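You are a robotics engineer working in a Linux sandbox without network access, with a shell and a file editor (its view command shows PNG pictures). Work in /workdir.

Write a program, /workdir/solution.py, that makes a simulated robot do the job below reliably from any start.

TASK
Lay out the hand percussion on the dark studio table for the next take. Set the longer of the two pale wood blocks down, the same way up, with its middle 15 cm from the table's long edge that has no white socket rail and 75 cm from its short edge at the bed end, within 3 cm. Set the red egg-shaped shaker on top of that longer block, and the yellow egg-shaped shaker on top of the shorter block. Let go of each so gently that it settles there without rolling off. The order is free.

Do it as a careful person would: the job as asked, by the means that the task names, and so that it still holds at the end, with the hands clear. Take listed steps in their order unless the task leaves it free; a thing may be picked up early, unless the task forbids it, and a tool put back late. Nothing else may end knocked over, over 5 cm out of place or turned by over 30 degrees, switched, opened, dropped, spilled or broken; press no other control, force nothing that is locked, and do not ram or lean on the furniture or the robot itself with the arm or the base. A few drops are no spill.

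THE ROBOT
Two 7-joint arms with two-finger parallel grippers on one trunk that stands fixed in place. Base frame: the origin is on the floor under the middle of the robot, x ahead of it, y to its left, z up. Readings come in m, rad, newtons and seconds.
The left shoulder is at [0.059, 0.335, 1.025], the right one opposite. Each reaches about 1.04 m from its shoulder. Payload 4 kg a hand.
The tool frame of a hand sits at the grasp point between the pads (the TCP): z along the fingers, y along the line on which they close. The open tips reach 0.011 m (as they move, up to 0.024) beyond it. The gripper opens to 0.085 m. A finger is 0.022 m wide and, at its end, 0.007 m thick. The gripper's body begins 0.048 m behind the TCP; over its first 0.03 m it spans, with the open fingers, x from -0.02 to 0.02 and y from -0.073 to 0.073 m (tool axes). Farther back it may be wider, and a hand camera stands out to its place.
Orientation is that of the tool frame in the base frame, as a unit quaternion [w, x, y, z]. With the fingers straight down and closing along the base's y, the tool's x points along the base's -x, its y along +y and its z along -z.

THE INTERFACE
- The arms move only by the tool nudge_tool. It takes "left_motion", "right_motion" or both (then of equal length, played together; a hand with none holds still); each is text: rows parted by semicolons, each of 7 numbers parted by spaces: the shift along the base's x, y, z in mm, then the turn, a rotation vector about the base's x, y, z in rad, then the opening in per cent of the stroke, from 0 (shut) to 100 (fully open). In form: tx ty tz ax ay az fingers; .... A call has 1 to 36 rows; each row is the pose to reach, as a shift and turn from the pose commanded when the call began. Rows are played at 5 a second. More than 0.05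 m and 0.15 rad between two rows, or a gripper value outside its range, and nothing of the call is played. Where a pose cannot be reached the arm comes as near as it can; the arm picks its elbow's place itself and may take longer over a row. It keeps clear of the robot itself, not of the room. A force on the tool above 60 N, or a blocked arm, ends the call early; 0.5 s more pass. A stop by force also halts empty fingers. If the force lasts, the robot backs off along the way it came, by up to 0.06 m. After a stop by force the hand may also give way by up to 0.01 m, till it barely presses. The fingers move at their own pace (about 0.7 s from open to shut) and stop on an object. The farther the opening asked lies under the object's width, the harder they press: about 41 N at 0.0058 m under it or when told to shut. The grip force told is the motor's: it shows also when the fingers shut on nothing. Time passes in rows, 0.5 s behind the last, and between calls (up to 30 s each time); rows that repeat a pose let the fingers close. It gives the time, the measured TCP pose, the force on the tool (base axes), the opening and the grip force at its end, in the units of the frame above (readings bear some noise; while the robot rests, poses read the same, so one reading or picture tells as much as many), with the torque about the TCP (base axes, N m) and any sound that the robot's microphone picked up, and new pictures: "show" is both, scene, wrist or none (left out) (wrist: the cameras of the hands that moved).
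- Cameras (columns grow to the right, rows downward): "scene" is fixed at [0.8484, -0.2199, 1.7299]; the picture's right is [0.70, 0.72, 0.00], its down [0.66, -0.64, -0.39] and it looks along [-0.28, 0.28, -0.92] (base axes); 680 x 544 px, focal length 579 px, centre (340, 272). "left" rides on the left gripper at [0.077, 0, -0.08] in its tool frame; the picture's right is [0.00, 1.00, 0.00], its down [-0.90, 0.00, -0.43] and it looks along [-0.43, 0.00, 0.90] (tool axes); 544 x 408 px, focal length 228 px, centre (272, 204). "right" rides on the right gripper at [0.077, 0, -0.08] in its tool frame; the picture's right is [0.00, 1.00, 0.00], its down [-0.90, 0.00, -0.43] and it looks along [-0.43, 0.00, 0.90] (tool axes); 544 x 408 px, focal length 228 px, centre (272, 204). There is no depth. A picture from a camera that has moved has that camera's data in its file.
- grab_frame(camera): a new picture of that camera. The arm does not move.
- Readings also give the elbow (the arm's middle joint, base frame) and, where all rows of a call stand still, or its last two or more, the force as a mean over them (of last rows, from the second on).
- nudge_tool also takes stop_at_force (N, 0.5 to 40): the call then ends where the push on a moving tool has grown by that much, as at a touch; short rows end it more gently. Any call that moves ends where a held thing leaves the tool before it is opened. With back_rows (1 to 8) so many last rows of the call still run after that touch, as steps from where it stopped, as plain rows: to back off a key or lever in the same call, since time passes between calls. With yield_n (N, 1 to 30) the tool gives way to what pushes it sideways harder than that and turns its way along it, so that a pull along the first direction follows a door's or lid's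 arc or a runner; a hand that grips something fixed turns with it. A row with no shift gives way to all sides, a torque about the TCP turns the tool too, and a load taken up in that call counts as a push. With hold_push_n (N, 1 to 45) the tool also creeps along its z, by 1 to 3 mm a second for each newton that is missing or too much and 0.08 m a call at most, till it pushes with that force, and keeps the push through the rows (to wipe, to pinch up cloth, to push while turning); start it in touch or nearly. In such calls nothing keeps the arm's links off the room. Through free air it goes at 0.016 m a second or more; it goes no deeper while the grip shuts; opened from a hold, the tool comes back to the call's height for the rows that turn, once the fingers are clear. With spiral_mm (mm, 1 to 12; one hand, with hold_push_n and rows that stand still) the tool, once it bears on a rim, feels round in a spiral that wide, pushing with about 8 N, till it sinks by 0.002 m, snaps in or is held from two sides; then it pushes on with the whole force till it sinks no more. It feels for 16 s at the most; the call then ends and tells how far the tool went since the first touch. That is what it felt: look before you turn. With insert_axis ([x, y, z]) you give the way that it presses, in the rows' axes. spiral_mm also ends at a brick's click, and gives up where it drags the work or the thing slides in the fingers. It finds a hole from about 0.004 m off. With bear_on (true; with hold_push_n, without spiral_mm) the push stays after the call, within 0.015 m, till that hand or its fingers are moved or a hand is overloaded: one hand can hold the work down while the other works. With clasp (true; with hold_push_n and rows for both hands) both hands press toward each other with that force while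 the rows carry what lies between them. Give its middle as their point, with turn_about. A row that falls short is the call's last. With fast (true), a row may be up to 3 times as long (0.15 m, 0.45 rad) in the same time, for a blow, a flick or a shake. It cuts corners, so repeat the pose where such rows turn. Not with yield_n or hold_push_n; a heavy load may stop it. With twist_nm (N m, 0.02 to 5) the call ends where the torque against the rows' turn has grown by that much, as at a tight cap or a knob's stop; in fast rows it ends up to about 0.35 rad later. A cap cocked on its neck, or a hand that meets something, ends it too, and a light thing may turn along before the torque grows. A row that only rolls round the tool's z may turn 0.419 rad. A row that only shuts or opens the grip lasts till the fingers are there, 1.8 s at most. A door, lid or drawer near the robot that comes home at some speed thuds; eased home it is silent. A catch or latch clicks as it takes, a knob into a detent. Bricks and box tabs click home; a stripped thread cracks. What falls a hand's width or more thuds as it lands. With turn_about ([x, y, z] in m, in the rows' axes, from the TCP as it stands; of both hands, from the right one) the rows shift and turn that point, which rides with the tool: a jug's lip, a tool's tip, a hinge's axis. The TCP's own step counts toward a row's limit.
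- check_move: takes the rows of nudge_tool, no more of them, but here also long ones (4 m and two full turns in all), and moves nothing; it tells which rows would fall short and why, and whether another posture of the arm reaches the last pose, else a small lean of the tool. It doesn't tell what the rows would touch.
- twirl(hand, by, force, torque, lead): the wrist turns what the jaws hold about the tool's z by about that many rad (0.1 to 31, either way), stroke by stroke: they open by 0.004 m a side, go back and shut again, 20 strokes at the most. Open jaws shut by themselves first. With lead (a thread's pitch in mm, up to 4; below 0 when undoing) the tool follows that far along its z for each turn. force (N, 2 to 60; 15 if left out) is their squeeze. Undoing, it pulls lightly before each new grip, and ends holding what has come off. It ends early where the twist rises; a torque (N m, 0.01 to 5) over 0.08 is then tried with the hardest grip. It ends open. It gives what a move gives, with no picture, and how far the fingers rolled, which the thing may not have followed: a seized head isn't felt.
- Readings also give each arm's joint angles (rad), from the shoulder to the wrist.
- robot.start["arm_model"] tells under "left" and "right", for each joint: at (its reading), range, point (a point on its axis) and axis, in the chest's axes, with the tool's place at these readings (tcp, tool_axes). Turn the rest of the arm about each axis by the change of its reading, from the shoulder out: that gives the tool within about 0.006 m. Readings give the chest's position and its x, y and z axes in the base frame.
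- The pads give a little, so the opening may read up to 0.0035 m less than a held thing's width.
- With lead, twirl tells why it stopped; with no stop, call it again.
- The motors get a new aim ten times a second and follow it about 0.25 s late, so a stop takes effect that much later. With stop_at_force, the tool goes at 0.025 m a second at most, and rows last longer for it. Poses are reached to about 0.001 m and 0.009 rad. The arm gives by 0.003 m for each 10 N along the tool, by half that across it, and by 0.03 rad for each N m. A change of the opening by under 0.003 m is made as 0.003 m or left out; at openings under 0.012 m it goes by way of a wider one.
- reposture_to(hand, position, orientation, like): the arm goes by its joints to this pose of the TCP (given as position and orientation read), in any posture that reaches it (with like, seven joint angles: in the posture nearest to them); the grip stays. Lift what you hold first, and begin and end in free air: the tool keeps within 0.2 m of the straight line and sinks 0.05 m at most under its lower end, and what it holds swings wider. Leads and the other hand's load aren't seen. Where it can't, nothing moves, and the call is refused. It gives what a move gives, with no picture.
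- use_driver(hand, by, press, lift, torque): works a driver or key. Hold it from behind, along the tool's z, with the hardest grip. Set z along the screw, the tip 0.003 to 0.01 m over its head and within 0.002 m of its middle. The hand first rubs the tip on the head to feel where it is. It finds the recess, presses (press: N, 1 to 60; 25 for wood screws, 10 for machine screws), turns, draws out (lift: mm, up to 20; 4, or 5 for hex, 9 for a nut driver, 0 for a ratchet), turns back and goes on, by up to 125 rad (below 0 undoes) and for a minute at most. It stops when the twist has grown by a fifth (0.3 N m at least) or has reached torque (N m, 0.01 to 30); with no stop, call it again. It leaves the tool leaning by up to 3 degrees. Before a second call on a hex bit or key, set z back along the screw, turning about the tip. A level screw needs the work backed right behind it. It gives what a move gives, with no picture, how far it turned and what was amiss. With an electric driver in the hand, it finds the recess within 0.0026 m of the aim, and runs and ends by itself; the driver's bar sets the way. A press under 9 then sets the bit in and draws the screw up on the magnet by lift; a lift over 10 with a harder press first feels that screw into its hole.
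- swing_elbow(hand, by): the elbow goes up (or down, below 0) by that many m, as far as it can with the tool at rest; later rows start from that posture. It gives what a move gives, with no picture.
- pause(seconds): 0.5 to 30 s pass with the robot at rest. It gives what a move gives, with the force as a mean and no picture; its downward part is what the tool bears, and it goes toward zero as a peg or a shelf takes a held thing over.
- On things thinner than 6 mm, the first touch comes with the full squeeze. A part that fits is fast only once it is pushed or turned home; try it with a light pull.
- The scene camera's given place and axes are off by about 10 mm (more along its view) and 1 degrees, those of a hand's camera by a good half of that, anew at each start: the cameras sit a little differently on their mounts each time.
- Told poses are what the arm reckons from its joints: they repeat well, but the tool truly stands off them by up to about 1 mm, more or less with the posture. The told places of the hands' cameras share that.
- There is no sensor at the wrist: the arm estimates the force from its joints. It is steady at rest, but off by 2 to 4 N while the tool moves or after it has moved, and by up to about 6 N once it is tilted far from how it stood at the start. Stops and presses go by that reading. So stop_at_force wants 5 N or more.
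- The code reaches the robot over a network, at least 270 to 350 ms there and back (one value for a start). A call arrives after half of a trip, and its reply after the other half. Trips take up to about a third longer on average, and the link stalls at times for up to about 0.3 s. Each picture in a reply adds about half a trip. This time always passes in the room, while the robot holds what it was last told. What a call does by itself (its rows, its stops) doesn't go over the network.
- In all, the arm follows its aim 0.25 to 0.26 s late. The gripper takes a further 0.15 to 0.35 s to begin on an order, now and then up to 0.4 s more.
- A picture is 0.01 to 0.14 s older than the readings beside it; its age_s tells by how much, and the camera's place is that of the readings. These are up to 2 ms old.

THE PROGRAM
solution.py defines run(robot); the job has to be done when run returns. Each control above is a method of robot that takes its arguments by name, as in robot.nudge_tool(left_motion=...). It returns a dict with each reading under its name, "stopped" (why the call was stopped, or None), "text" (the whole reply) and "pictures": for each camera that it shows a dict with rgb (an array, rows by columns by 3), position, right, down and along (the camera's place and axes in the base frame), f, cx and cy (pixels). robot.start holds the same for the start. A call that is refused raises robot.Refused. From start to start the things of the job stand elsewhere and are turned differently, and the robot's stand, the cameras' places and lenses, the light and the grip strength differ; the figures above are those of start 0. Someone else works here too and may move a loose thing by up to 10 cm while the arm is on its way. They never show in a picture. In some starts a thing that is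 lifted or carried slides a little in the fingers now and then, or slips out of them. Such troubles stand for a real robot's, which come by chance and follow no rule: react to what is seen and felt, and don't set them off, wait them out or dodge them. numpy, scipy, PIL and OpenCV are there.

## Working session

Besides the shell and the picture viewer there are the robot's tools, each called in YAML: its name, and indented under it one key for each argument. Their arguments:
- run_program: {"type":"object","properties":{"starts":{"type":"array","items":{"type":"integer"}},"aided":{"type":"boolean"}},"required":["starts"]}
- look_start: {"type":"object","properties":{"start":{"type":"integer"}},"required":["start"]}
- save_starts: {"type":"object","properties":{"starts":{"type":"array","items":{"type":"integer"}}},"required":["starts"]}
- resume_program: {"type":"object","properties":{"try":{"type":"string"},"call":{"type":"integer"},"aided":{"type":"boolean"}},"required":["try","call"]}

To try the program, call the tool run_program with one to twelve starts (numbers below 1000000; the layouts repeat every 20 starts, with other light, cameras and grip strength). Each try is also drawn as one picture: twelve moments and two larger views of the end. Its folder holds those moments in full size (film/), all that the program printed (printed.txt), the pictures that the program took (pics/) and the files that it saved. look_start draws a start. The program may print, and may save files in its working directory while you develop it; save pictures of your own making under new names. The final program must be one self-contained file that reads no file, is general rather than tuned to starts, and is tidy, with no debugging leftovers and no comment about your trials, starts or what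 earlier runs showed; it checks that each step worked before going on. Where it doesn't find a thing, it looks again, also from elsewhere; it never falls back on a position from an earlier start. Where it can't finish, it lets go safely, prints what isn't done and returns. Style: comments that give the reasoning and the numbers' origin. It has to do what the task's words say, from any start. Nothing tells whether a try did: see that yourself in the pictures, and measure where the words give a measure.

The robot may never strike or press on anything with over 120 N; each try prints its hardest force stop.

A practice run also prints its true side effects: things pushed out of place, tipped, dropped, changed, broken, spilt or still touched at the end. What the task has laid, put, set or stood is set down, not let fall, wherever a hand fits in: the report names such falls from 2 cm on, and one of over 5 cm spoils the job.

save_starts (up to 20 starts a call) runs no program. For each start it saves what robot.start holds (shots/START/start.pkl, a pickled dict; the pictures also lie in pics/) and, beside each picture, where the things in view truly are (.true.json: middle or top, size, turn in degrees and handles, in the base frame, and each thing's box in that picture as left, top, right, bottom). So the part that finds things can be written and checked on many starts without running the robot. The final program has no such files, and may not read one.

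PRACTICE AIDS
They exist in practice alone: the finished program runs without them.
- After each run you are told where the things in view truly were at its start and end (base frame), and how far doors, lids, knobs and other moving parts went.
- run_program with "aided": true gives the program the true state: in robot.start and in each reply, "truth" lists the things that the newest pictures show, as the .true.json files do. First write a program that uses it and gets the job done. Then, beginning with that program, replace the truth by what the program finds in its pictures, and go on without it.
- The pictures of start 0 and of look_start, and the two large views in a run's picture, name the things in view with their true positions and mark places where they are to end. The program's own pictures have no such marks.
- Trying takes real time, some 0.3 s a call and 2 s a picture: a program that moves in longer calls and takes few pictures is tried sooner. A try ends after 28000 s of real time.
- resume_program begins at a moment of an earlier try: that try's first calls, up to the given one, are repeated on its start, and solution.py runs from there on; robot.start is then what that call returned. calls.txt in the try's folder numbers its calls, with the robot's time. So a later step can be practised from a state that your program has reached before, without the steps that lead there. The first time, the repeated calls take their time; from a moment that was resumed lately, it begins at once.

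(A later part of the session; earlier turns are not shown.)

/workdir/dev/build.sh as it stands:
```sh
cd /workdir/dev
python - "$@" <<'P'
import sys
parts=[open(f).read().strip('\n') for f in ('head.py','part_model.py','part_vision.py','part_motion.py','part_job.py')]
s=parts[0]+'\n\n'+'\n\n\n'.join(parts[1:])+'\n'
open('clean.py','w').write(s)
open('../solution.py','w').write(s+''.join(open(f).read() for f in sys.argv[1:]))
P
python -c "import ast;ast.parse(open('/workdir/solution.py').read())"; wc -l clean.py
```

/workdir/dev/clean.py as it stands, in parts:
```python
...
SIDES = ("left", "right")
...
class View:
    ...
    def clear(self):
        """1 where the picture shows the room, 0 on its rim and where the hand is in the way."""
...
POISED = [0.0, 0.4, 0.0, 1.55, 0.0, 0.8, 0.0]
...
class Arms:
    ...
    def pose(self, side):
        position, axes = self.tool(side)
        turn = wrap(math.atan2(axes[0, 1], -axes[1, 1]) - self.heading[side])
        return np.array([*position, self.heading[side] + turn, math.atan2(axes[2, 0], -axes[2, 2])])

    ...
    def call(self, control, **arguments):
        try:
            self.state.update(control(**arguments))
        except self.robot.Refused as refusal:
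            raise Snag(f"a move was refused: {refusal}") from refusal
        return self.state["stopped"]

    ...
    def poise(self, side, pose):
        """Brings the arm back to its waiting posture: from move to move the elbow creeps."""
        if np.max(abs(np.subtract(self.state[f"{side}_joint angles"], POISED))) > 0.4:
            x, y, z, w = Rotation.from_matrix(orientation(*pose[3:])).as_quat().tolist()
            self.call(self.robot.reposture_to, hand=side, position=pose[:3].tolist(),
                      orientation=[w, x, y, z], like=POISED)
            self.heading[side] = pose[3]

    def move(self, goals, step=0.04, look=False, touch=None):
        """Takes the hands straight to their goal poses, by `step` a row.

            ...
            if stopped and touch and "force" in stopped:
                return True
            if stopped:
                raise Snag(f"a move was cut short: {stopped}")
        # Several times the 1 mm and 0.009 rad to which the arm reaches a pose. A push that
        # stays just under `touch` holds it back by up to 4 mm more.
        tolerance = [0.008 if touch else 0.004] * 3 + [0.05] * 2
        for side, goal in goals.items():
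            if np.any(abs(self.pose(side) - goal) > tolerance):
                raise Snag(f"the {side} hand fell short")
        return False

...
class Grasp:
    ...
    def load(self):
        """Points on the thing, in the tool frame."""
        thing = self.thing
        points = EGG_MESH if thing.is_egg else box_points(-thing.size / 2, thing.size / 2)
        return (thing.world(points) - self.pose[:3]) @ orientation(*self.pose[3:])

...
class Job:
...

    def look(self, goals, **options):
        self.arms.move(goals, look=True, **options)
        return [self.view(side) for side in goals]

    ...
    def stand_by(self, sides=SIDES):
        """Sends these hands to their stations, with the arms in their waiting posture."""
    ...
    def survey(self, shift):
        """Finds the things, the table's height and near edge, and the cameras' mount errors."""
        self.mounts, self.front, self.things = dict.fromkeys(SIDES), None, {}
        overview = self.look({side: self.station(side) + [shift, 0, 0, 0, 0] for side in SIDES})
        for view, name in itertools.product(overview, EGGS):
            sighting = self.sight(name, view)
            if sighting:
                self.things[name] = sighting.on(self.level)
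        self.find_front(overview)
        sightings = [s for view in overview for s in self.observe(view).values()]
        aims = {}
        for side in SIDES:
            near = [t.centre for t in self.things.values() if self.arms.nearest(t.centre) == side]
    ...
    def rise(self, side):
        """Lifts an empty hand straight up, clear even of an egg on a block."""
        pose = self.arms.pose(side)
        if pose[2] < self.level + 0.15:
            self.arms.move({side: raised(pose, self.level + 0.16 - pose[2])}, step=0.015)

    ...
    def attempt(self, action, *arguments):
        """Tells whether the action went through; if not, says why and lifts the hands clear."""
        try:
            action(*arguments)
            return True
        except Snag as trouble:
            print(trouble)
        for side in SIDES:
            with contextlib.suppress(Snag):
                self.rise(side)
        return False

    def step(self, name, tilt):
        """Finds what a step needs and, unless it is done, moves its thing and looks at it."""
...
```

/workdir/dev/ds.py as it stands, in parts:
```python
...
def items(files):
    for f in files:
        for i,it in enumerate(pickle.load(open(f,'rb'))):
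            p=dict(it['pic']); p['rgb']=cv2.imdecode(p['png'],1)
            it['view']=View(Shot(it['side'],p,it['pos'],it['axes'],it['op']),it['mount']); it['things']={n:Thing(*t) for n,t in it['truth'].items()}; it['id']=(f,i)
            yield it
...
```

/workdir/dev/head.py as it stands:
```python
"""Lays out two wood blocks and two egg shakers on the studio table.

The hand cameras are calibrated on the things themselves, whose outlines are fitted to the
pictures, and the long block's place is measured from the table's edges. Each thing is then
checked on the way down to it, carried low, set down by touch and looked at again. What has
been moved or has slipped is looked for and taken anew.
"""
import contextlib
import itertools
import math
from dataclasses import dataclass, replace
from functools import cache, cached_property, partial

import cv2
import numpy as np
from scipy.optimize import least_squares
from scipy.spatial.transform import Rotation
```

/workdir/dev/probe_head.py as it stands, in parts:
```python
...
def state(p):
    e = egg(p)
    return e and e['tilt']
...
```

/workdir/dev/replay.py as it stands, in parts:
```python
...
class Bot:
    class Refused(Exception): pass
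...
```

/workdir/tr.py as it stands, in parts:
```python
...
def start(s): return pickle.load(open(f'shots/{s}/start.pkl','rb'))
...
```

```bash
cd /workdir && ls shots | wc -l && cat > dev/t_posture.py <<'P'
import pickle, glob, numpy as np, sys
np.set_printoptions(precision=2, suppress=True, linewidth=220)
rows=[]
for f in glob.glob('/workdir/shots/*/start.pkl'):
    s=pickle.load(open(f,'rb')); n=int(f.split('/')[-2])
    rows.append((n,{k:np.array(s[k]) for k in ('left_joint angles','right_joint angles','left_position','right_position','left_orientation','right_orientation')}))
for f in glob.glob('/workdir/runs/*/log.pkl'):
    n=int(f.split('/')[-2].split('start')[1].split('_')[0]) if 'start' in f else -1
    if n in [r[0] for r in rows]: continue
    s=pickle.load(open(f,'rb'))[0][2]
    if s['t']>0: continue
    rows.append((n,{k:np.array(s[k]) for k in ('left_joint angles','right_joint angles','left_position','right_position','left_orientation','right_orientation')}))
rows.sort(key=lambda r:r[0])
print(len(rows))
for side in ('left','right'):
    J=np.array([r[1][side+'_joint angles'] for r in rows]); X=np.array([r[1][side+'_position'] for r in rows]); Q=np.array([r[1][side+'_orientation'] for r in rows])
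    print(side,'J min',J.min(0),'max',J.max(0),'\n   X',X.min(0),X.max(0),'Q',abs(Q).min(0),abs(Q).max(0))
    for r,j,x in zip(rows,J,X):
        if abs(j[0])>1 or j[1]<0 or abs(j[2])>1.4 or j[6]<1.5 or j[5]<0: print('   odd',r[0],j,x)
P
python dev/t_posture.py
```

```text
20
86
left J min [-0.74 -0.84 -1.26  1.19  0.16  1.2   2.17] max [2.4  0.82 1.45 1.64 0.84 1.62 2.78] 
   X [0.42 0.05 0.96] [0.58 0.34 1.07] Q [0. 0. 1. 0.] [0. 0. 1. 0.]
   odd 466 [ 2.4  -0.84  1.45  1.64  0.84  1.62  2.17] [0.47 0.27 1.02]
right J min [-1.    0.1  -1.43  1.3  -0.46  1.14 -2.59] max [0.73 0.78 1.25 1.73 0.72 1.55 2.63] 
   X [ 0.29 -0.71  0.96] [ 0.58 -0.11  1.07] Q [0. 0. 1. 0.] [0. 0. 1. 0.]
   odd 7 [-0.97  0.46 -0.12  1.54  0.06  1.15 -2.31] [ 0.36 -0.7   0.96]
   odd 15 [-0.64  0.1   0.12  1.71 -0.01  1.33 -2.37] [ 0.32 -0.57  1.06]
   odd 18 [-0.76  0.4   0.28  1.36 -0.11  1.4  -2.11] [ 0.34 -0.71  1.05]
   odd 25 [-0.99  0.1  -0.14  1.71  0.01  1.33 -2.29] [ 0.29 -0.59  1.06]
   odd 32 [-0.51  0.47  0.23  1.55 -0.11  1.14 -2.37] [ 0.43 -0.62  0.96]
   odd 34 [-0.91  0.42 -0.1   1.45  0.04  1.28 -2.34] [ 0.37 -0.68  1.01]
   odd 41 [-0.58  0.42  0.28  1.45 -0.12  1.28 -2.27] [ 0.4  -0.66  1.01]
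   odd 48 [-0.8   0.41  0.1   1.44 -0.04  1.28 -2.24] [ 0.37 -0.69  1.01]
   odd 108 [-0.94  0.42 -0.12  1.44  0.05  1.28 -2.32] [ 0.37 -0.69  1.01]
   odd 115 [-0.81  0.43 -0.1   1.45  0.04  1.27 -2.43] [ 0.41 -0.65  1.01]
   odd 117 [ 0.73  0.48  1.25  1.57 -0.46  1.42 -2.59] [ 0.48 -0.36  1.04]
   odd 202 [-0.72  0.44 -0.01  1.49  0.    1.21 -2.43] [ 0.42 -0.64  0.99]
   odd 205 [-0.93  0.42 -0.11  1.44  0.05  1.28 -2.33] [ 0.37 -0.69  1.01]
   odd 207 [-0.73  0.4   0.25  1.4  -0.1   1.35 -2.16] [ 0.36 -0.69  1.03]
   odd 210 [-0.72  0.1   0.06  1.73 -0.01  1.31 -2.36] [ 0.31 -0.57  1.05]
   odd 214 [-0.73  0.59 -1.43  1.5   0.58  1.55  2.46] [ 0.46 -0.29  1.07]
   odd 215 [-0.71  0.45  0.05  1.53 -0.03  1.16 -2.37] [ 0.41 -0.65  0.97]
   odd 218 [-1.    0.44 -0.09  1.48  0.04  1.22 -2.24] [ 0.34 -0.71  0.99]
   odd 223 [-0.6   0.44  0.27  1.51 -0.12  1.21 -2.26] [ 0.4  -0.66  0.98]
   odd 301 [-0.68  0.44  0.12  1.5  -0.05  1.21 -2.33] [ 0.4  -0.66  0.99]
   odd 308 [-0.98  0.43 -0.17  1.43  0.07  1.29 -2.34] [ 0.37 -0.69  1.01]
   odd 312 [-0.52  0.46  0.22  1.54 -0.1   1.15 -2.38] [ 0.43 -0.62  0.96]
   odd 318 [-0.93  0.41  0.01  1.43 -0.01  1.3  -2.2 ] [ 0.34 -0.71  1.02]
   odd 405 [-0.66  0.41  0.3   1.4  -0.12  1.35 -2.17] [ 0.37 -0.69  1.03]
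   odd 411 [-0.67  0.44  0.16  1.5  -0.07  1.2  -2.29] [ 0.4  -0.66  0.98]
   odd 421 [-0.78  0.46 -0.02  1.54  0.01  1.14 -2.39] [ 0.4  -0.66  0.96]
   odd 428 [-0.66  0.4   0.32  1.38 -0.12  1.38 -2.17] [ 0.37 -0.69  1.04]
   odd 430 [-0.72  0.1   0.07  1.73 -0.01  1.31 -2.36] [ 0.31 -0.57  1.05]
   odd 445 [-0.9   0.44 -0.05  1.49  0.02  1.21 -2.3 ] [ 0.37 -0.69  0.99]
```

```bash
cd /workdir/dev && python - <<'P'
def sub(f,a,b):
    s=open(f).read(); assert s.count(a)==1,(f,a,s.count(a)); open(f,'w').write(s.replace(a,b))
sub('part_motion.py','''        """Brings the arm back to its waiting posture: from move to move the elbow creeps."""
        if np.max(abs(np.subtract(self.state[f"{side}_joint angles"], POISED))) > 0.4:
            x, y, z, w = Rotation.from_matrix(orientation(*pose[3:])).as_quat().tolist()
            self.call(self.robot.reposture_to, hand=side, position=pose[:3].tolist(),
                      orientation=[w, x, y, z], like=POISED)
            self.heading[side] = pose[3]

    def move(self, goals, step=0.04, look=False, touch=None):
''','''        """Brings the arm to its waiting posture, in which every joint has room to turn.

        It may start in any other, and from move to move the elbow creeps. Where there is no
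        way to that posture, the arm works on in the one that it has.
        """
        if np.max(abs(np.subtract(self.state[f"{side}_joint angles"], POISED))) > 0.4:
            x, y, z, w = Rotation.from_matrix(orientation(*pose[3:])).as_quat().tolist()
            with contextlib.suppress(Snag):
                self.call(self.robot.reposture_to, hand=side, position=pose[:3].tolist(),
                          orientation=[w, x, y, z], like=POISED)
                self.heading[side] = pose[3]

    def move(self, goals, step=0.04, look=False, touch=None, exact=True):
''')
sub('part_motion.py','''            if np.any(abs(self.pose(side) - goal) > tolerance):
''','''            if exact and np.any(abs(self.pose(side) - goal) > tolerance):
''')
sub('part_job.py','''    def look(self, goals, **options):
        self.arms.move(goals, look=True, **options)
''','''    def look(self, goals):
        """Views from these poses or near them: a picture tells where it was taken from."""
        self.arms.move(goals, look=True, exact=False)
''')
sub('part_job.py','''        self.mounts, self.front, self.things = dict.fromkeys(SIDES), None, {}
''','''        self.mounts, self.front, self.things = dict.fromkeys(SIDES), None, {}
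        self.stand_by()
''')
sub('part_job.py','''        """Tells whether the action went through; if not, says why and lifts the hands clear."""
''','''        """Tells whether the action went through; if not, says why and takes the hands back."""
''')
sub('part_job.py','''                self.rise(side)
        return False
''','''                self.rise(side)
                self.stand_by([side])
        return False
''')
P
grep -n "self.look(" part_job.py; cat > tail_norepose.py <<'P'


# ======== probe: every reposture is refused
class NoRepose:
    def __init__(s, robot): s.r = robot; s.start = robot.start; s.Refused = robot.Refused
    def nudge_tool(s, **k): return s.r.nudge_tool(**k)
    def reposture_to(s, **k): raise s.Refused('probe')
_run = run
def run(robot): _run(NoRepose(robot))
P
bash build.sh tail_norepose.py; awk 'length>100' clean.py
```

```text
121:            seen = self.observe(*self.look({side: pose}))
151:        overview = self.look({side: self.station(side) + [shift, 0, 0, 0, 0] for side in SIDES})
165:            for view in self.look({side: self.arms.aimed(side, aims[side], height,
187:        views = self.look({
1355 clean.py
```

run_program:
  starts: [466]
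  aided: false

```text
start 466: the program ran to its end; ended at 263 s after 108 calls; force stops 0; side effects: none; picture: runs/064_start466/film.png
truly, at the start (base frame, m): wood block middle [0.696, -0.202, 0.746], turned 20.0 degrees; studio table front top [0.73, 0.06, 0.725], turned 0.0 degrees; egg shaker middle [0.814, -0.07, 0.752], turned 104.0 degrees; egg shaker middle [0.79, 0.281, 0.752], turned -79.0 degrees; wood block middle [0.643, 0.395, 0.746], turned 76.0 degrees; egg shaker middle [0.67, 0.18, 0.752], turned 0.0 degrees
truly, at the end (base frame, m): wood block middle [0.751, 0.069, 0.746], turned 19.0 degrees; studio table front top [0.73, 0.06, 0.725], turned 0.0 degrees; egg shaker middle [0.752, 0.069, 0.795], turned 112.0 degrees; wood block middle [0.643, 0.395, 0.746], turned 76.0 degrees; egg shaker middle [0.67, 0.18, 0.752], turned 0.0 degrees; rechargeable battery middle [0.897, -0.379, 0.735], turned -90.0 degrees; rechargeable battery middle [0.925, -0.379, 0.735], turned -90.0 degrees; red patch cable plug middle [0.929, 0.286, 0.729], turned -91.0 degrees; parts tray middle [0.925, -0.41, 0.734], turned -90.0 degrees; cassette middle [0.915, 0.44, 0.731], turned -86.0 degrees; nine volt battery middle [0.925, -0.445, 0.737], turned 0.0 degrees; purple instrument cable plug middle [0.941, -0.285, 0.731], turned -91.0 degrees; red patch cable plug middle [0.929, 0.234, 0.729], turned 90.0 degrees; alkaline battery middle [0.953, -0.379, 0.735], turned -90.0 degrees; purple instrument cable plug middle [0.941, -0.215, 0.731], turned 91.0 degrees; yellow patch cable plug middle [0.929, 0.177, 0.729], turned 91.0 degrees
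truly, parts that move: drum machine step eight button slides from 0 (shut) to 3 (open) mm: -0 at the start, -0 to -0 on the way, -0 at the end; drum machine step three button slides from 0 (shut) to 3 (open) mm: -0 at the start, -0 to -0 on the way, -0 at the end; drum machine step four button slides from 0 (shut) to 3 (open) mm: -0 at the start, -0 to -0 on the way, -0 at the end; drum machine step two button slides from 0 (shut) to 3 (open) mm: -0 at the start, -0 to -0 on the way, -0 at the end; drum machine step five button slides from 0 (shut) to 3 (open) mm: -0 at the start, -0 to -0 on the way, -0 at the end; drum machine step one button slides from 0 (shut) to 3 (open) mm: -0 at the start, -0 to -0 on the way, -0 at the end; practice pad power button slides from 0 (shut) to 3 (open) mm: -0 at the start, -0 to -0 on the way, -0 at the end; drum machine step six button slides from 0 (shut) to 3 (open) mm: -0 at the start, -0 to -0 on the way, -0 at the end
the long block has moved
the long block has moved
done: the yellow egg is on the short block
done: the long block is at its place
done: the red egg is on the long block
```

View /workdir/runs/064_start466/film.png

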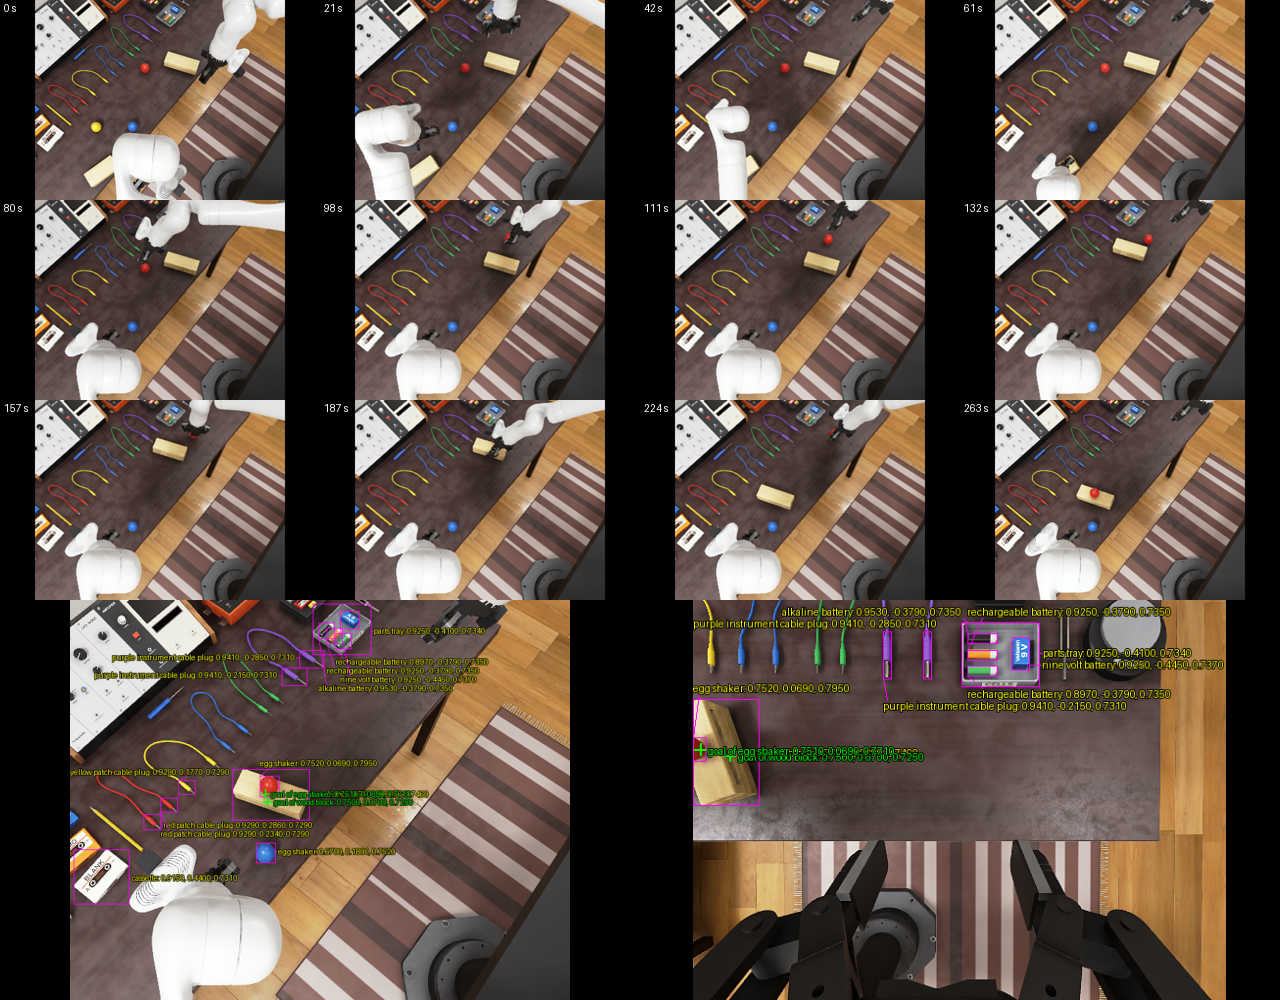

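```bash
cd /workdir/runs/064_start466 && ls pics | grep left.png | tail -5
```

```text
031_left.png
032_left.png
036_left.png
137_left.png
138_left.png
```

View /workdir/runs/064_start466/pics/138_left.png

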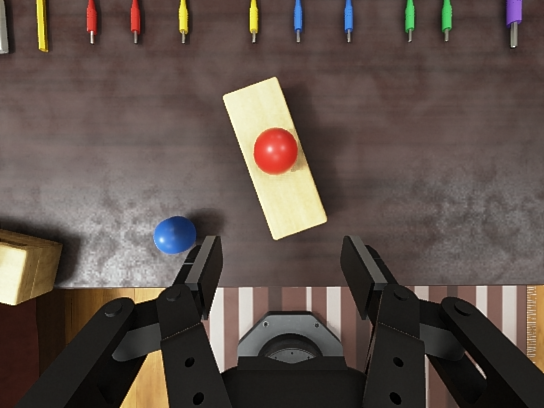

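```bash
cd /workdir/runs/064_start466 && cat pics/137_left.json | head -c 600; echo; ls pics | tail -12; cd /workdir/dev && bash build.sh
```

```text
{"position": [0.5964, 0.3953, 0.9955], "right": [0.0043, -1.0, 0.0033], "down": [-1.0, -0.0043, 0.0028], "along": [-0.0028, -0.0033, -1.0], "f": 227.9, "cx": 272.0, "cy": 204.0, "age_s": 0.03}
129_right.json
129_right.png
130_right.json
130_right.png
131_right.json
131_right.png
134_right.json
134_right.png
137_left.json
137_left.png
138_left.json
138_left.png
1355 clean.py
```

View /workdir/runs/064_start466/pics/137_left.png

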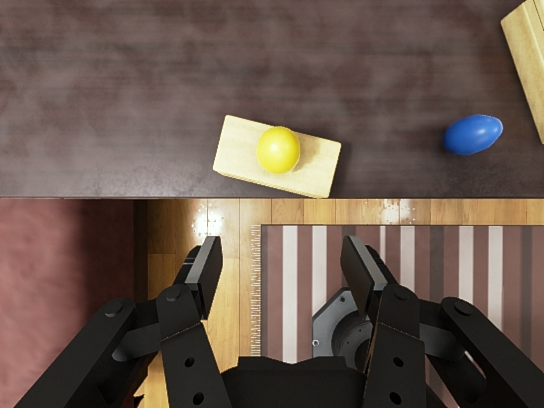

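save_starts:
  starts: [700,701,702,703,704,705,706,707,708,709,710,711,712,713,714,715,716,717,718,719]

```text
shots/700: start.pkl, pics/000_scene.true.json, pics/000_right.true.json, pics/000_left.true.json
shots/701: start.pkl, pics/000_scene.true.json, pics/000_right.true.json, pics/000_left.true.json
shots/702: start.pkl, pics/000_scene.true.json, pics/000_right.true.json, pics/000_left.true.json
shots/703: start.pkl, pics/000_scene.true.json, pics/000_right.true.json, pics/000_left.true.json
shots/704: start.pkl, pics/000_scene.true.json, pics/000_right.true.json, pics/000_left.true.json
shots/705: start.pkl, pics/000_scene.true.json, pics/000_right.true.json, pics/000_left.true.json
shots/706: start.pkl, pics/000_scene.true.json, pics/000_right.true.json, pics/000_left.true.json
shots/707: start.pkl, pics/000_scene.true.json, pics/000_right.true.json, pics/000_left.true.json
shots/708: start.pkl, pics/000_scene.true.json, pics/000_right.true.json, pics/000_left.true.json
shots/709: start.pkl, pics/000_scene.true.json, pics/000_right.true.json, pics/000_left.true.json
shots/710: start.pkl, pics/000_scene.true.json, pics/000_right.true.json, pics/000_left.true.json
shots/711: start.pkl, pics/000_scene.true.json, pics/000_right.true.json, pics/000_left.true.json
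shots/712: start.pkl, pics/000_scene.true.json, pics/000_right.true.json, pics/000_left.true.json
shots/713: start.pkl, pics/000_scene.true.json, pics/000_right.true.json, pics/000_left.true.json
shots/714: start.pkl, pics/000_scene.true.json, pics/000_right.true.json, pics/000_left.true.json
shots/715: start.pkl, pics/000_scene.true.json, pics/000_right.true.json, pics/000_left.true.json
shots/716: start.pkl, pics/000_scene.true.json, pics/000_right.true.json, pics/000_left.true.json
shots/717: start.pkl, pics/000_scene.true.json, pics/000_right.true.json, pics/000_left.true.json
shots/718: start.pkl, pics/000_scene.true.json, pics/000_right.true.json, pics/000_left.true.json
shots/719: start.pkl, pics/000_scene.true.json, pics/000_right.true.json, pics/000_left.true.json
```

save_starts:
  starts: [720,721,722,723,724,725,726,727,728,729,730,731,732,733,734,735,736,737,738,739]

```text
shots/720: start.pkl, pics/000_scene.true.json, pics/000_right.true.json, pics/000_left.true.json
shots/721: start.pkl, pics/000_scene.true.json, pics/000_right.true.json, pics/000_left.true.json
shots/722: start.pkl, pics/000_scene.true.json, pics/000_right.true.json, pics/000_left.true.json
shots/723: start.pkl, pics/000_scene.true.json, pics/000_right.true.json, pics/000_left.true.json
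shots/724: start.pkl, pics/000_scene.true.json, pics/000_right.true.json, pics/000_left.true.json
shots/725: start.pkl, pics/000_scene.true.json, pics/000_right.true.json, pics/000_left.true.json
shots/726: start.pkl, pics/000_scene.true.json, pics/000_right.true.json, pics/000_left.true.json
shots/727: start.pkl, pics/000_scene.true.json, pics/000_right.true.json, pics/000_left.true.json
shots/728: start.pkl, pics/000_scene.true.json, pics/000_right.true.json, pics/000_left.true.json
shots/729: start.pkl, pics/000_scene.true.json, pics/000_right.true.json, pics/000_left.true.json
shots/730: start.pkl, pics/000_scene.true.json, pics/000_right.true.json, pics/000_left.true.json
shots/731: start.pkl, pics/000_scene.true.json, pics/000_right.true.json, pics/000_left.true.json
shots/732: start.pkl, pics/000_scene.true.json, pics/000_right.true.json, pics/000_left.true.json
shots/733: start.pkl, pics/000_scene.true.json, pics/000_right.true.json, pics/000_left.true.json
shots/734: start.pkl, pics/000_scene.true.json, pics/000_right.true.json, pics/000_left.true.json
shots/735: start.pkl, pics/000_scene.true.json, pics/000_right.true.json, pics/000_left.true.json
shots/736: start.pkl, pics/000_scene.true.json, pics/000_right.true.json, pics/000_left.true.json
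shots/737: start.pkl, pics/000_scene.true.json, pics/000_right.true.json, pics/000_left.true.json
shots/738: start.pkl, pics/000_scene.true.json, pics/000_right.true.json, pics/000_left.true.json
shots/739: start.pkl, pics/000_scene.true.json, pics/000_right.true.json, pics/000_left.true.json
```

save_starts:
  starts: [740,741,742,743,744,745,746,747,748,749,750,751,752,753,754,755,756,757,758,759]

```text
shots/740: start.pkl, pics/000_scene.true.json, pics/000_right.true.json, pics/000_left.true.json
shots/741: start.pkl, pics/000_scene.true.json, pics/000_right.true.json, pics/000_left.true.json
shots/742: start.pkl, pics/000_scene.true.json, pics/000_right.true.json, pics/000_left.true.json
shots/743: start.pkl, pics/000_scene.true.json, pics/000_right.true.json, pics/000_left.true.json
shots/744: start.pkl, pics/000_scene.true.json, pics/000_right.true.json, pics/000_left.true.json
shots/745: start.pkl, pics/000_scene.true.json, pics/000_right.true.json, pics/000_left.true.json
shots/746: start.pkl, pics/000_scene.true.json, pics/000_right.true.json, pics/000_left.true.json
shots/747: start.pkl, pics/000_scene.true.json, pics/000_right.true.json, pics/000_left.true.json
shots/748: start.pkl, pics/000_scene.true.json, pics/000_right.true.json, pics/000_left.true.json
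shots/749: start.pkl, pics/000_scene.true.json, pics/000_right.true.json, pics/000_left.true.json
shots/750: start.pkl, pics/000_scene.true.json, pics/000_right.true.json, pics/000_left.true.json
shots/751: start.pkl, pics/000_scene.true.json, pics/000_right.true.json, pics/000_left.true.json
shots/752: start.pkl, pics/000_scene.true.json, pics/000_right.true.json, pics/000_left.true.json
shots/753: start.pkl, pics/000_scene.true.json, pics/000_right.true.json, pics/000_left.true.json
shots/754: start.pkl, pics/000_scene.true.json, pics/000_right.true.json, pics/000_left.true.json
shots/755: start.pkl, pics/000_scene.true.json, pics/000_right.true.json, pics/000_left.true.json
shots/756: start.pkl, pics/000_scene.true.json, pics/000_right.true.json, pics/000_left.true.json
shots/757: start.pkl, pics/000_scene.true.json, pics/000_right.true.json, pics/000_left.true.json
shots/758: start.pkl, pics/000_scene.true.json, pics/000_right.true.json, pics/000_left.true.json
shots/759: start.pkl, pics/000_scene.true.json, pics/000_right.true.json, pics/000_left.true.json
```

save_starts:
  starts: [760,761,762,763,764,765,766,767,768,769,770,771,772,773,774,775,776,777,778,779]

```text
shots/760: start.pkl, pics/000_scene.true.json, pics/000_right.true.json, pics/000_left.true.json
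shots/761: start.pkl, pics/000_scene.true.json, pics/000_right.true.json, pics/000_left.true.json
shots/762: start.pkl, pics/000_scene.true.json, pics/000_right.true.json, pics/000_left.true.json
shots/763: start.pkl, pics/000_scene.true.json, pics/000_right.true.json, pics/000_left.true.json
shots/764: start.pkl, pics/000_scene.true.json, pics/000_right.true.json, pics/000_left.true.json
shots/765: start.pkl, pics/000_scene.true.json, pics/000_right.true.json, pics/000_left.true.json
shots/766: start.pkl, pics/000_scene.true.json, pics/000_right.true.json, pics/000_left.true.json
shots/767: start.pkl, pics/000_scene.true.json, pics/000_right.true.json, pics/000_left.true.json
shots/768: start.pkl, pics/000_scene.true.json, pics/000_right.true.json, pics/000_left.true.json
shots/769: start.pkl, pics/000_scene.true.json, pics/000_right.true.json, pics/000_left.true.json
shots/770: start.pkl, pics/000_scene.true.json, pics/000_right.true.json, pics/000_left.true.json
shots/771: start.pkl, pics/000_scene.true.json, pics/000_right.true.json, pics/000_left.true.json
shots/772: start.pkl, pics/000_scene.true.json, pics/000_right.true.json, pics/000_left.true.json
shots/773: start.pkl, pics/000_scene.true.json, pics/000_right.true.json, pics/000_left.true.json
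shots/774: start.pkl, pics/000_scene.true.json, pics/000_right.true.json, pics/000_left.true.json
shots/775: start.pkl, pics/000_scene.true.json, pics/000_right.true.json, pics/000_left.true.json
shots/776: start.pkl, pics/000_scene.true.json, pics/000_right.true.json, pics/000_left.true.json
shots/777: start.pkl, pics/000_scene.true.json, pics/000_right.true.json, pics/000_left.true.json
shots/778: start.pkl, pics/000_scene.true.json, pics/000_right.true.json, pics/000_left.true.json
shots/779: start.pkl, pics/000_scene.true.json, pics/000_right.true.json, pics/000_left.true.json
```

save_starts:
  starts: [780,781,782,783,784,785,786,787,788,789,790,791,792,793,794,795,796,797,798,799]

```text
shots/780: start.pkl, pics/000_scene.true.json, pics/000_right.true.json, pics/000_left.true.json
shots/781: start.pkl, pics/000_scene.true.json, pics/000_right.true.json, pics/000_left.true.json
shots/782: start.pkl, pics/000_scene.true.json, pics/000_right.true.json, pics/000_left.true.json
shots/783: start.pkl, pics/000_scene.true.json, pics/000_right.true.json, pics/000_left.true.json
shots/784: start.pkl, pics/000_scene.true.json, pics/000_right.true.json, pics/000_left.true.json
shots/785: start.pkl, pics/000_scene.true.json, pics/000_right.true.json, pics/000_left.true.json
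shots/786: start.pkl, pics/000_scene.true.json, pics/000_right.true.json, pics/000_left.true.json
shots/787: start.pkl, pics/000_scene.true.json, pics/000_right.true.json, pics/000_left.true.json
shots/788: start.pkl, pics/000_scene.true.json, pics/000_right.true.json, pics/000_left.true.json
shots/789: start.pkl, pics/000_scene.true.json, pics/000_right.true.json, pics/000_left.true.json
shots/790: start.pkl, pics/000_scene.true.json, pics/000_right.true.json, pics/000_left.true.json
shots/791: start.pkl, pics/000_scene.true.json, pics/000_right.true.json, pics/000_left.true.json
shots/792: start.pkl, pics/000_scene.true.json, pics/000_right.true.json, pics/000_left.true.json
shots/793: start.pkl, pics/000_scene.true.json, pics/000_right.true.json, pics/000_left.true.json
shots/794: start.pkl, pics/000_scene.true.json, pics/000_right.true.json, pics/000_left.true.json
shots/795: start.pkl, pics/000_scene.true.json, pics/000_right.true.json, pics/000_left.true.json
shots/796: start.pkl, pics/000_scene.true.json, pics/000_right.true.json, pics/000_left.true.json
shots/797: start.pkl, pics/000_scene.true.json, pics/000_right.true.json, pics/000_left.true.json
shots/798: start.pkl, pics/000_scene.true.json, pics/000_right.true.json, pics/000_left.true.json
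shots/799: start.pkl, pics/000_scene.true.json, pics/000_right.true.json, pics/000_left.true.json
```

```bash
cd /workdir && cmp solution.py dev/clean.py && cat > dev/t_posture2.py <<'P'
import pickle, glob, numpy as np, json
np.set_printoptions(precision=2, suppress=True, linewidth=220)
rows=[]
for n in range(700,800):
    s=pickle.load(open(f'/workdir/shots/{n}/start.pkl','rb'))
    rows.append((n,{k:np.array(s[k]) for k in ('left_joint angles','right_joint angles','left_position','right_position')},
                 {c:(p['rgb'].mean((0,1)),p['f']) for c,p in s['pictures'].items()}))
for side in ('left','right'):
    J=np.array([r[1][side+'_joint angles'] for r in rows]); X=np.array([r[1][side+'_position'] for r in rows])
    print(side,'J min',J.min(0),'max',J.max(0),'\n   X',X.min(0),X.max(0))
    for r,j,x in zip(rows,J,X):
        if abs(j[0])>1.05 or j[1]<0.05 or abs(j[2])>1.3 or j[5]<0 or abs(j[6])>2.8 or (side=='left' and j[6]<1.5): print('   odd',r[0],j,x)
d=[(np.linalg.norm(r[1]['left_position']-r[1]['right_position']),r[0]) for r in rows]
print('closest hands',[(round(a,2),b) for a,b in sorted(d)[:4]])
for c in ('left','right'):
    m=np.array([r[2][c][0] for r in rows]); n=np.array([r[0] for r in rows])
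    for label,v in (('bright',m.mean(1)),('r/g',m[:,0]/m[:,1]),('b/g',m[:,2]/m[:,1])):
        o=np.argsort(v); print(c,label,[(int(n[i]),round(float(v[i]),2)) for i in (*o[:2],*o[-2:])])
P
python dev/t_posture2.py
```

```text
left J min [-0.67 -0.86 -1.42  1.26 -0.39  1.17 -2.8 ] max [2.42 0.93 1.46 1.66 0.92 1.59 2.8 ] 
   X [0.37 0.04 0.96] [0.59 0.33 1.07]
   odd 701 [-0.56  0.93 -1.42  1.4   0.92  1.55  2.35] [0.56 0.29 0.97]
   odd 706 [ 2.42 -0.86  1.46  1.66  0.85  1.59  2.16] [0.47 0.27 1.01]
   odd 713 [-0.67  0.72 -1.32  1.6   0.71  1.38  2.41] [0.5  0.3  0.98]
   odd 726 [ 0.51  0.52  0.81  1.51 -0.39  1.27 -2.8 ] [0.53 0.33 0.98]
   odd 773 [-0.56  0.87 -1.31  1.43  0.84  1.47  2.41] [0.55 0.3  0.96]
right J min [-1.04  0.1  -1.51  1.27 -0.7   1.13 -2.72] max [0.6  0.79 1.25 1.73 0.76 1.55 2.64] 
   X [ 0.31 -0.71  0.96] [ 0.57 -0.14  1.06]
   odd 705 [-0.79  0.6  -1.49  1.54  0.6   1.55  2.45] [ 0.45 -0.3   1.06]
   odd 714 [-0.65  0.67 -1.41  1.57  0.66  1.47  2.35] [ 0.47 -0.27  1.02]
   odd 748 [-0.64  0.63 -1.39  1.53  0.62  1.5   2.39] [ 0.47 -0.26  1.04]
   odd 760 [-0.57  0.64 -1.33  1.51  0.62  1.48  2.37] [ 0.48 -0.25  1.03]
   odd 774 [-0.67  0.69 -1.43  1.6   0.69  1.45  2.33] [ 0.47 -0.27  1.01]
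   odd 776 [-0.58  0.65 -1.34  1.52  0.63  1.48  2.37] [ 0.48 -0.25  1.03]
   odd 777 [-0.74  0.64 -1.47  1.56  0.64  1.52  2.4 ] [ 0.46 -0.29  1.04]
   odd 779 [-0.77  0.69 -1.51  1.62  0.69  1.49  2.35] [ 0.46 -0.29  1.02]
closest hands [(np.float64(0.33), 702), (np.float64(0.34), 777), (np.float64(0.35), 780), (np.float64(0.36), 793)]
left bright [(799, 70.81), (754, 72.53), (730, 109.54), (710, 112.19)]
left r/g [(777, 1.1), (710, 1.12), (736, 1.31), (764, 1.37)]
left b/g [(764, 0.81), (717, 0.81), (752, 0.92), (756, 0.92)]
right bright [(726, 75.44), (760, 77.1), (711, 114.64), (730, 117.36)]
right r/g [(704, 1.14), (756, 1.17), (721, 1.38), (710, 1.41)]
right b/g [(710, 0.71), (785, 0.72), (794, 0.88), (756, 0.92)]
```

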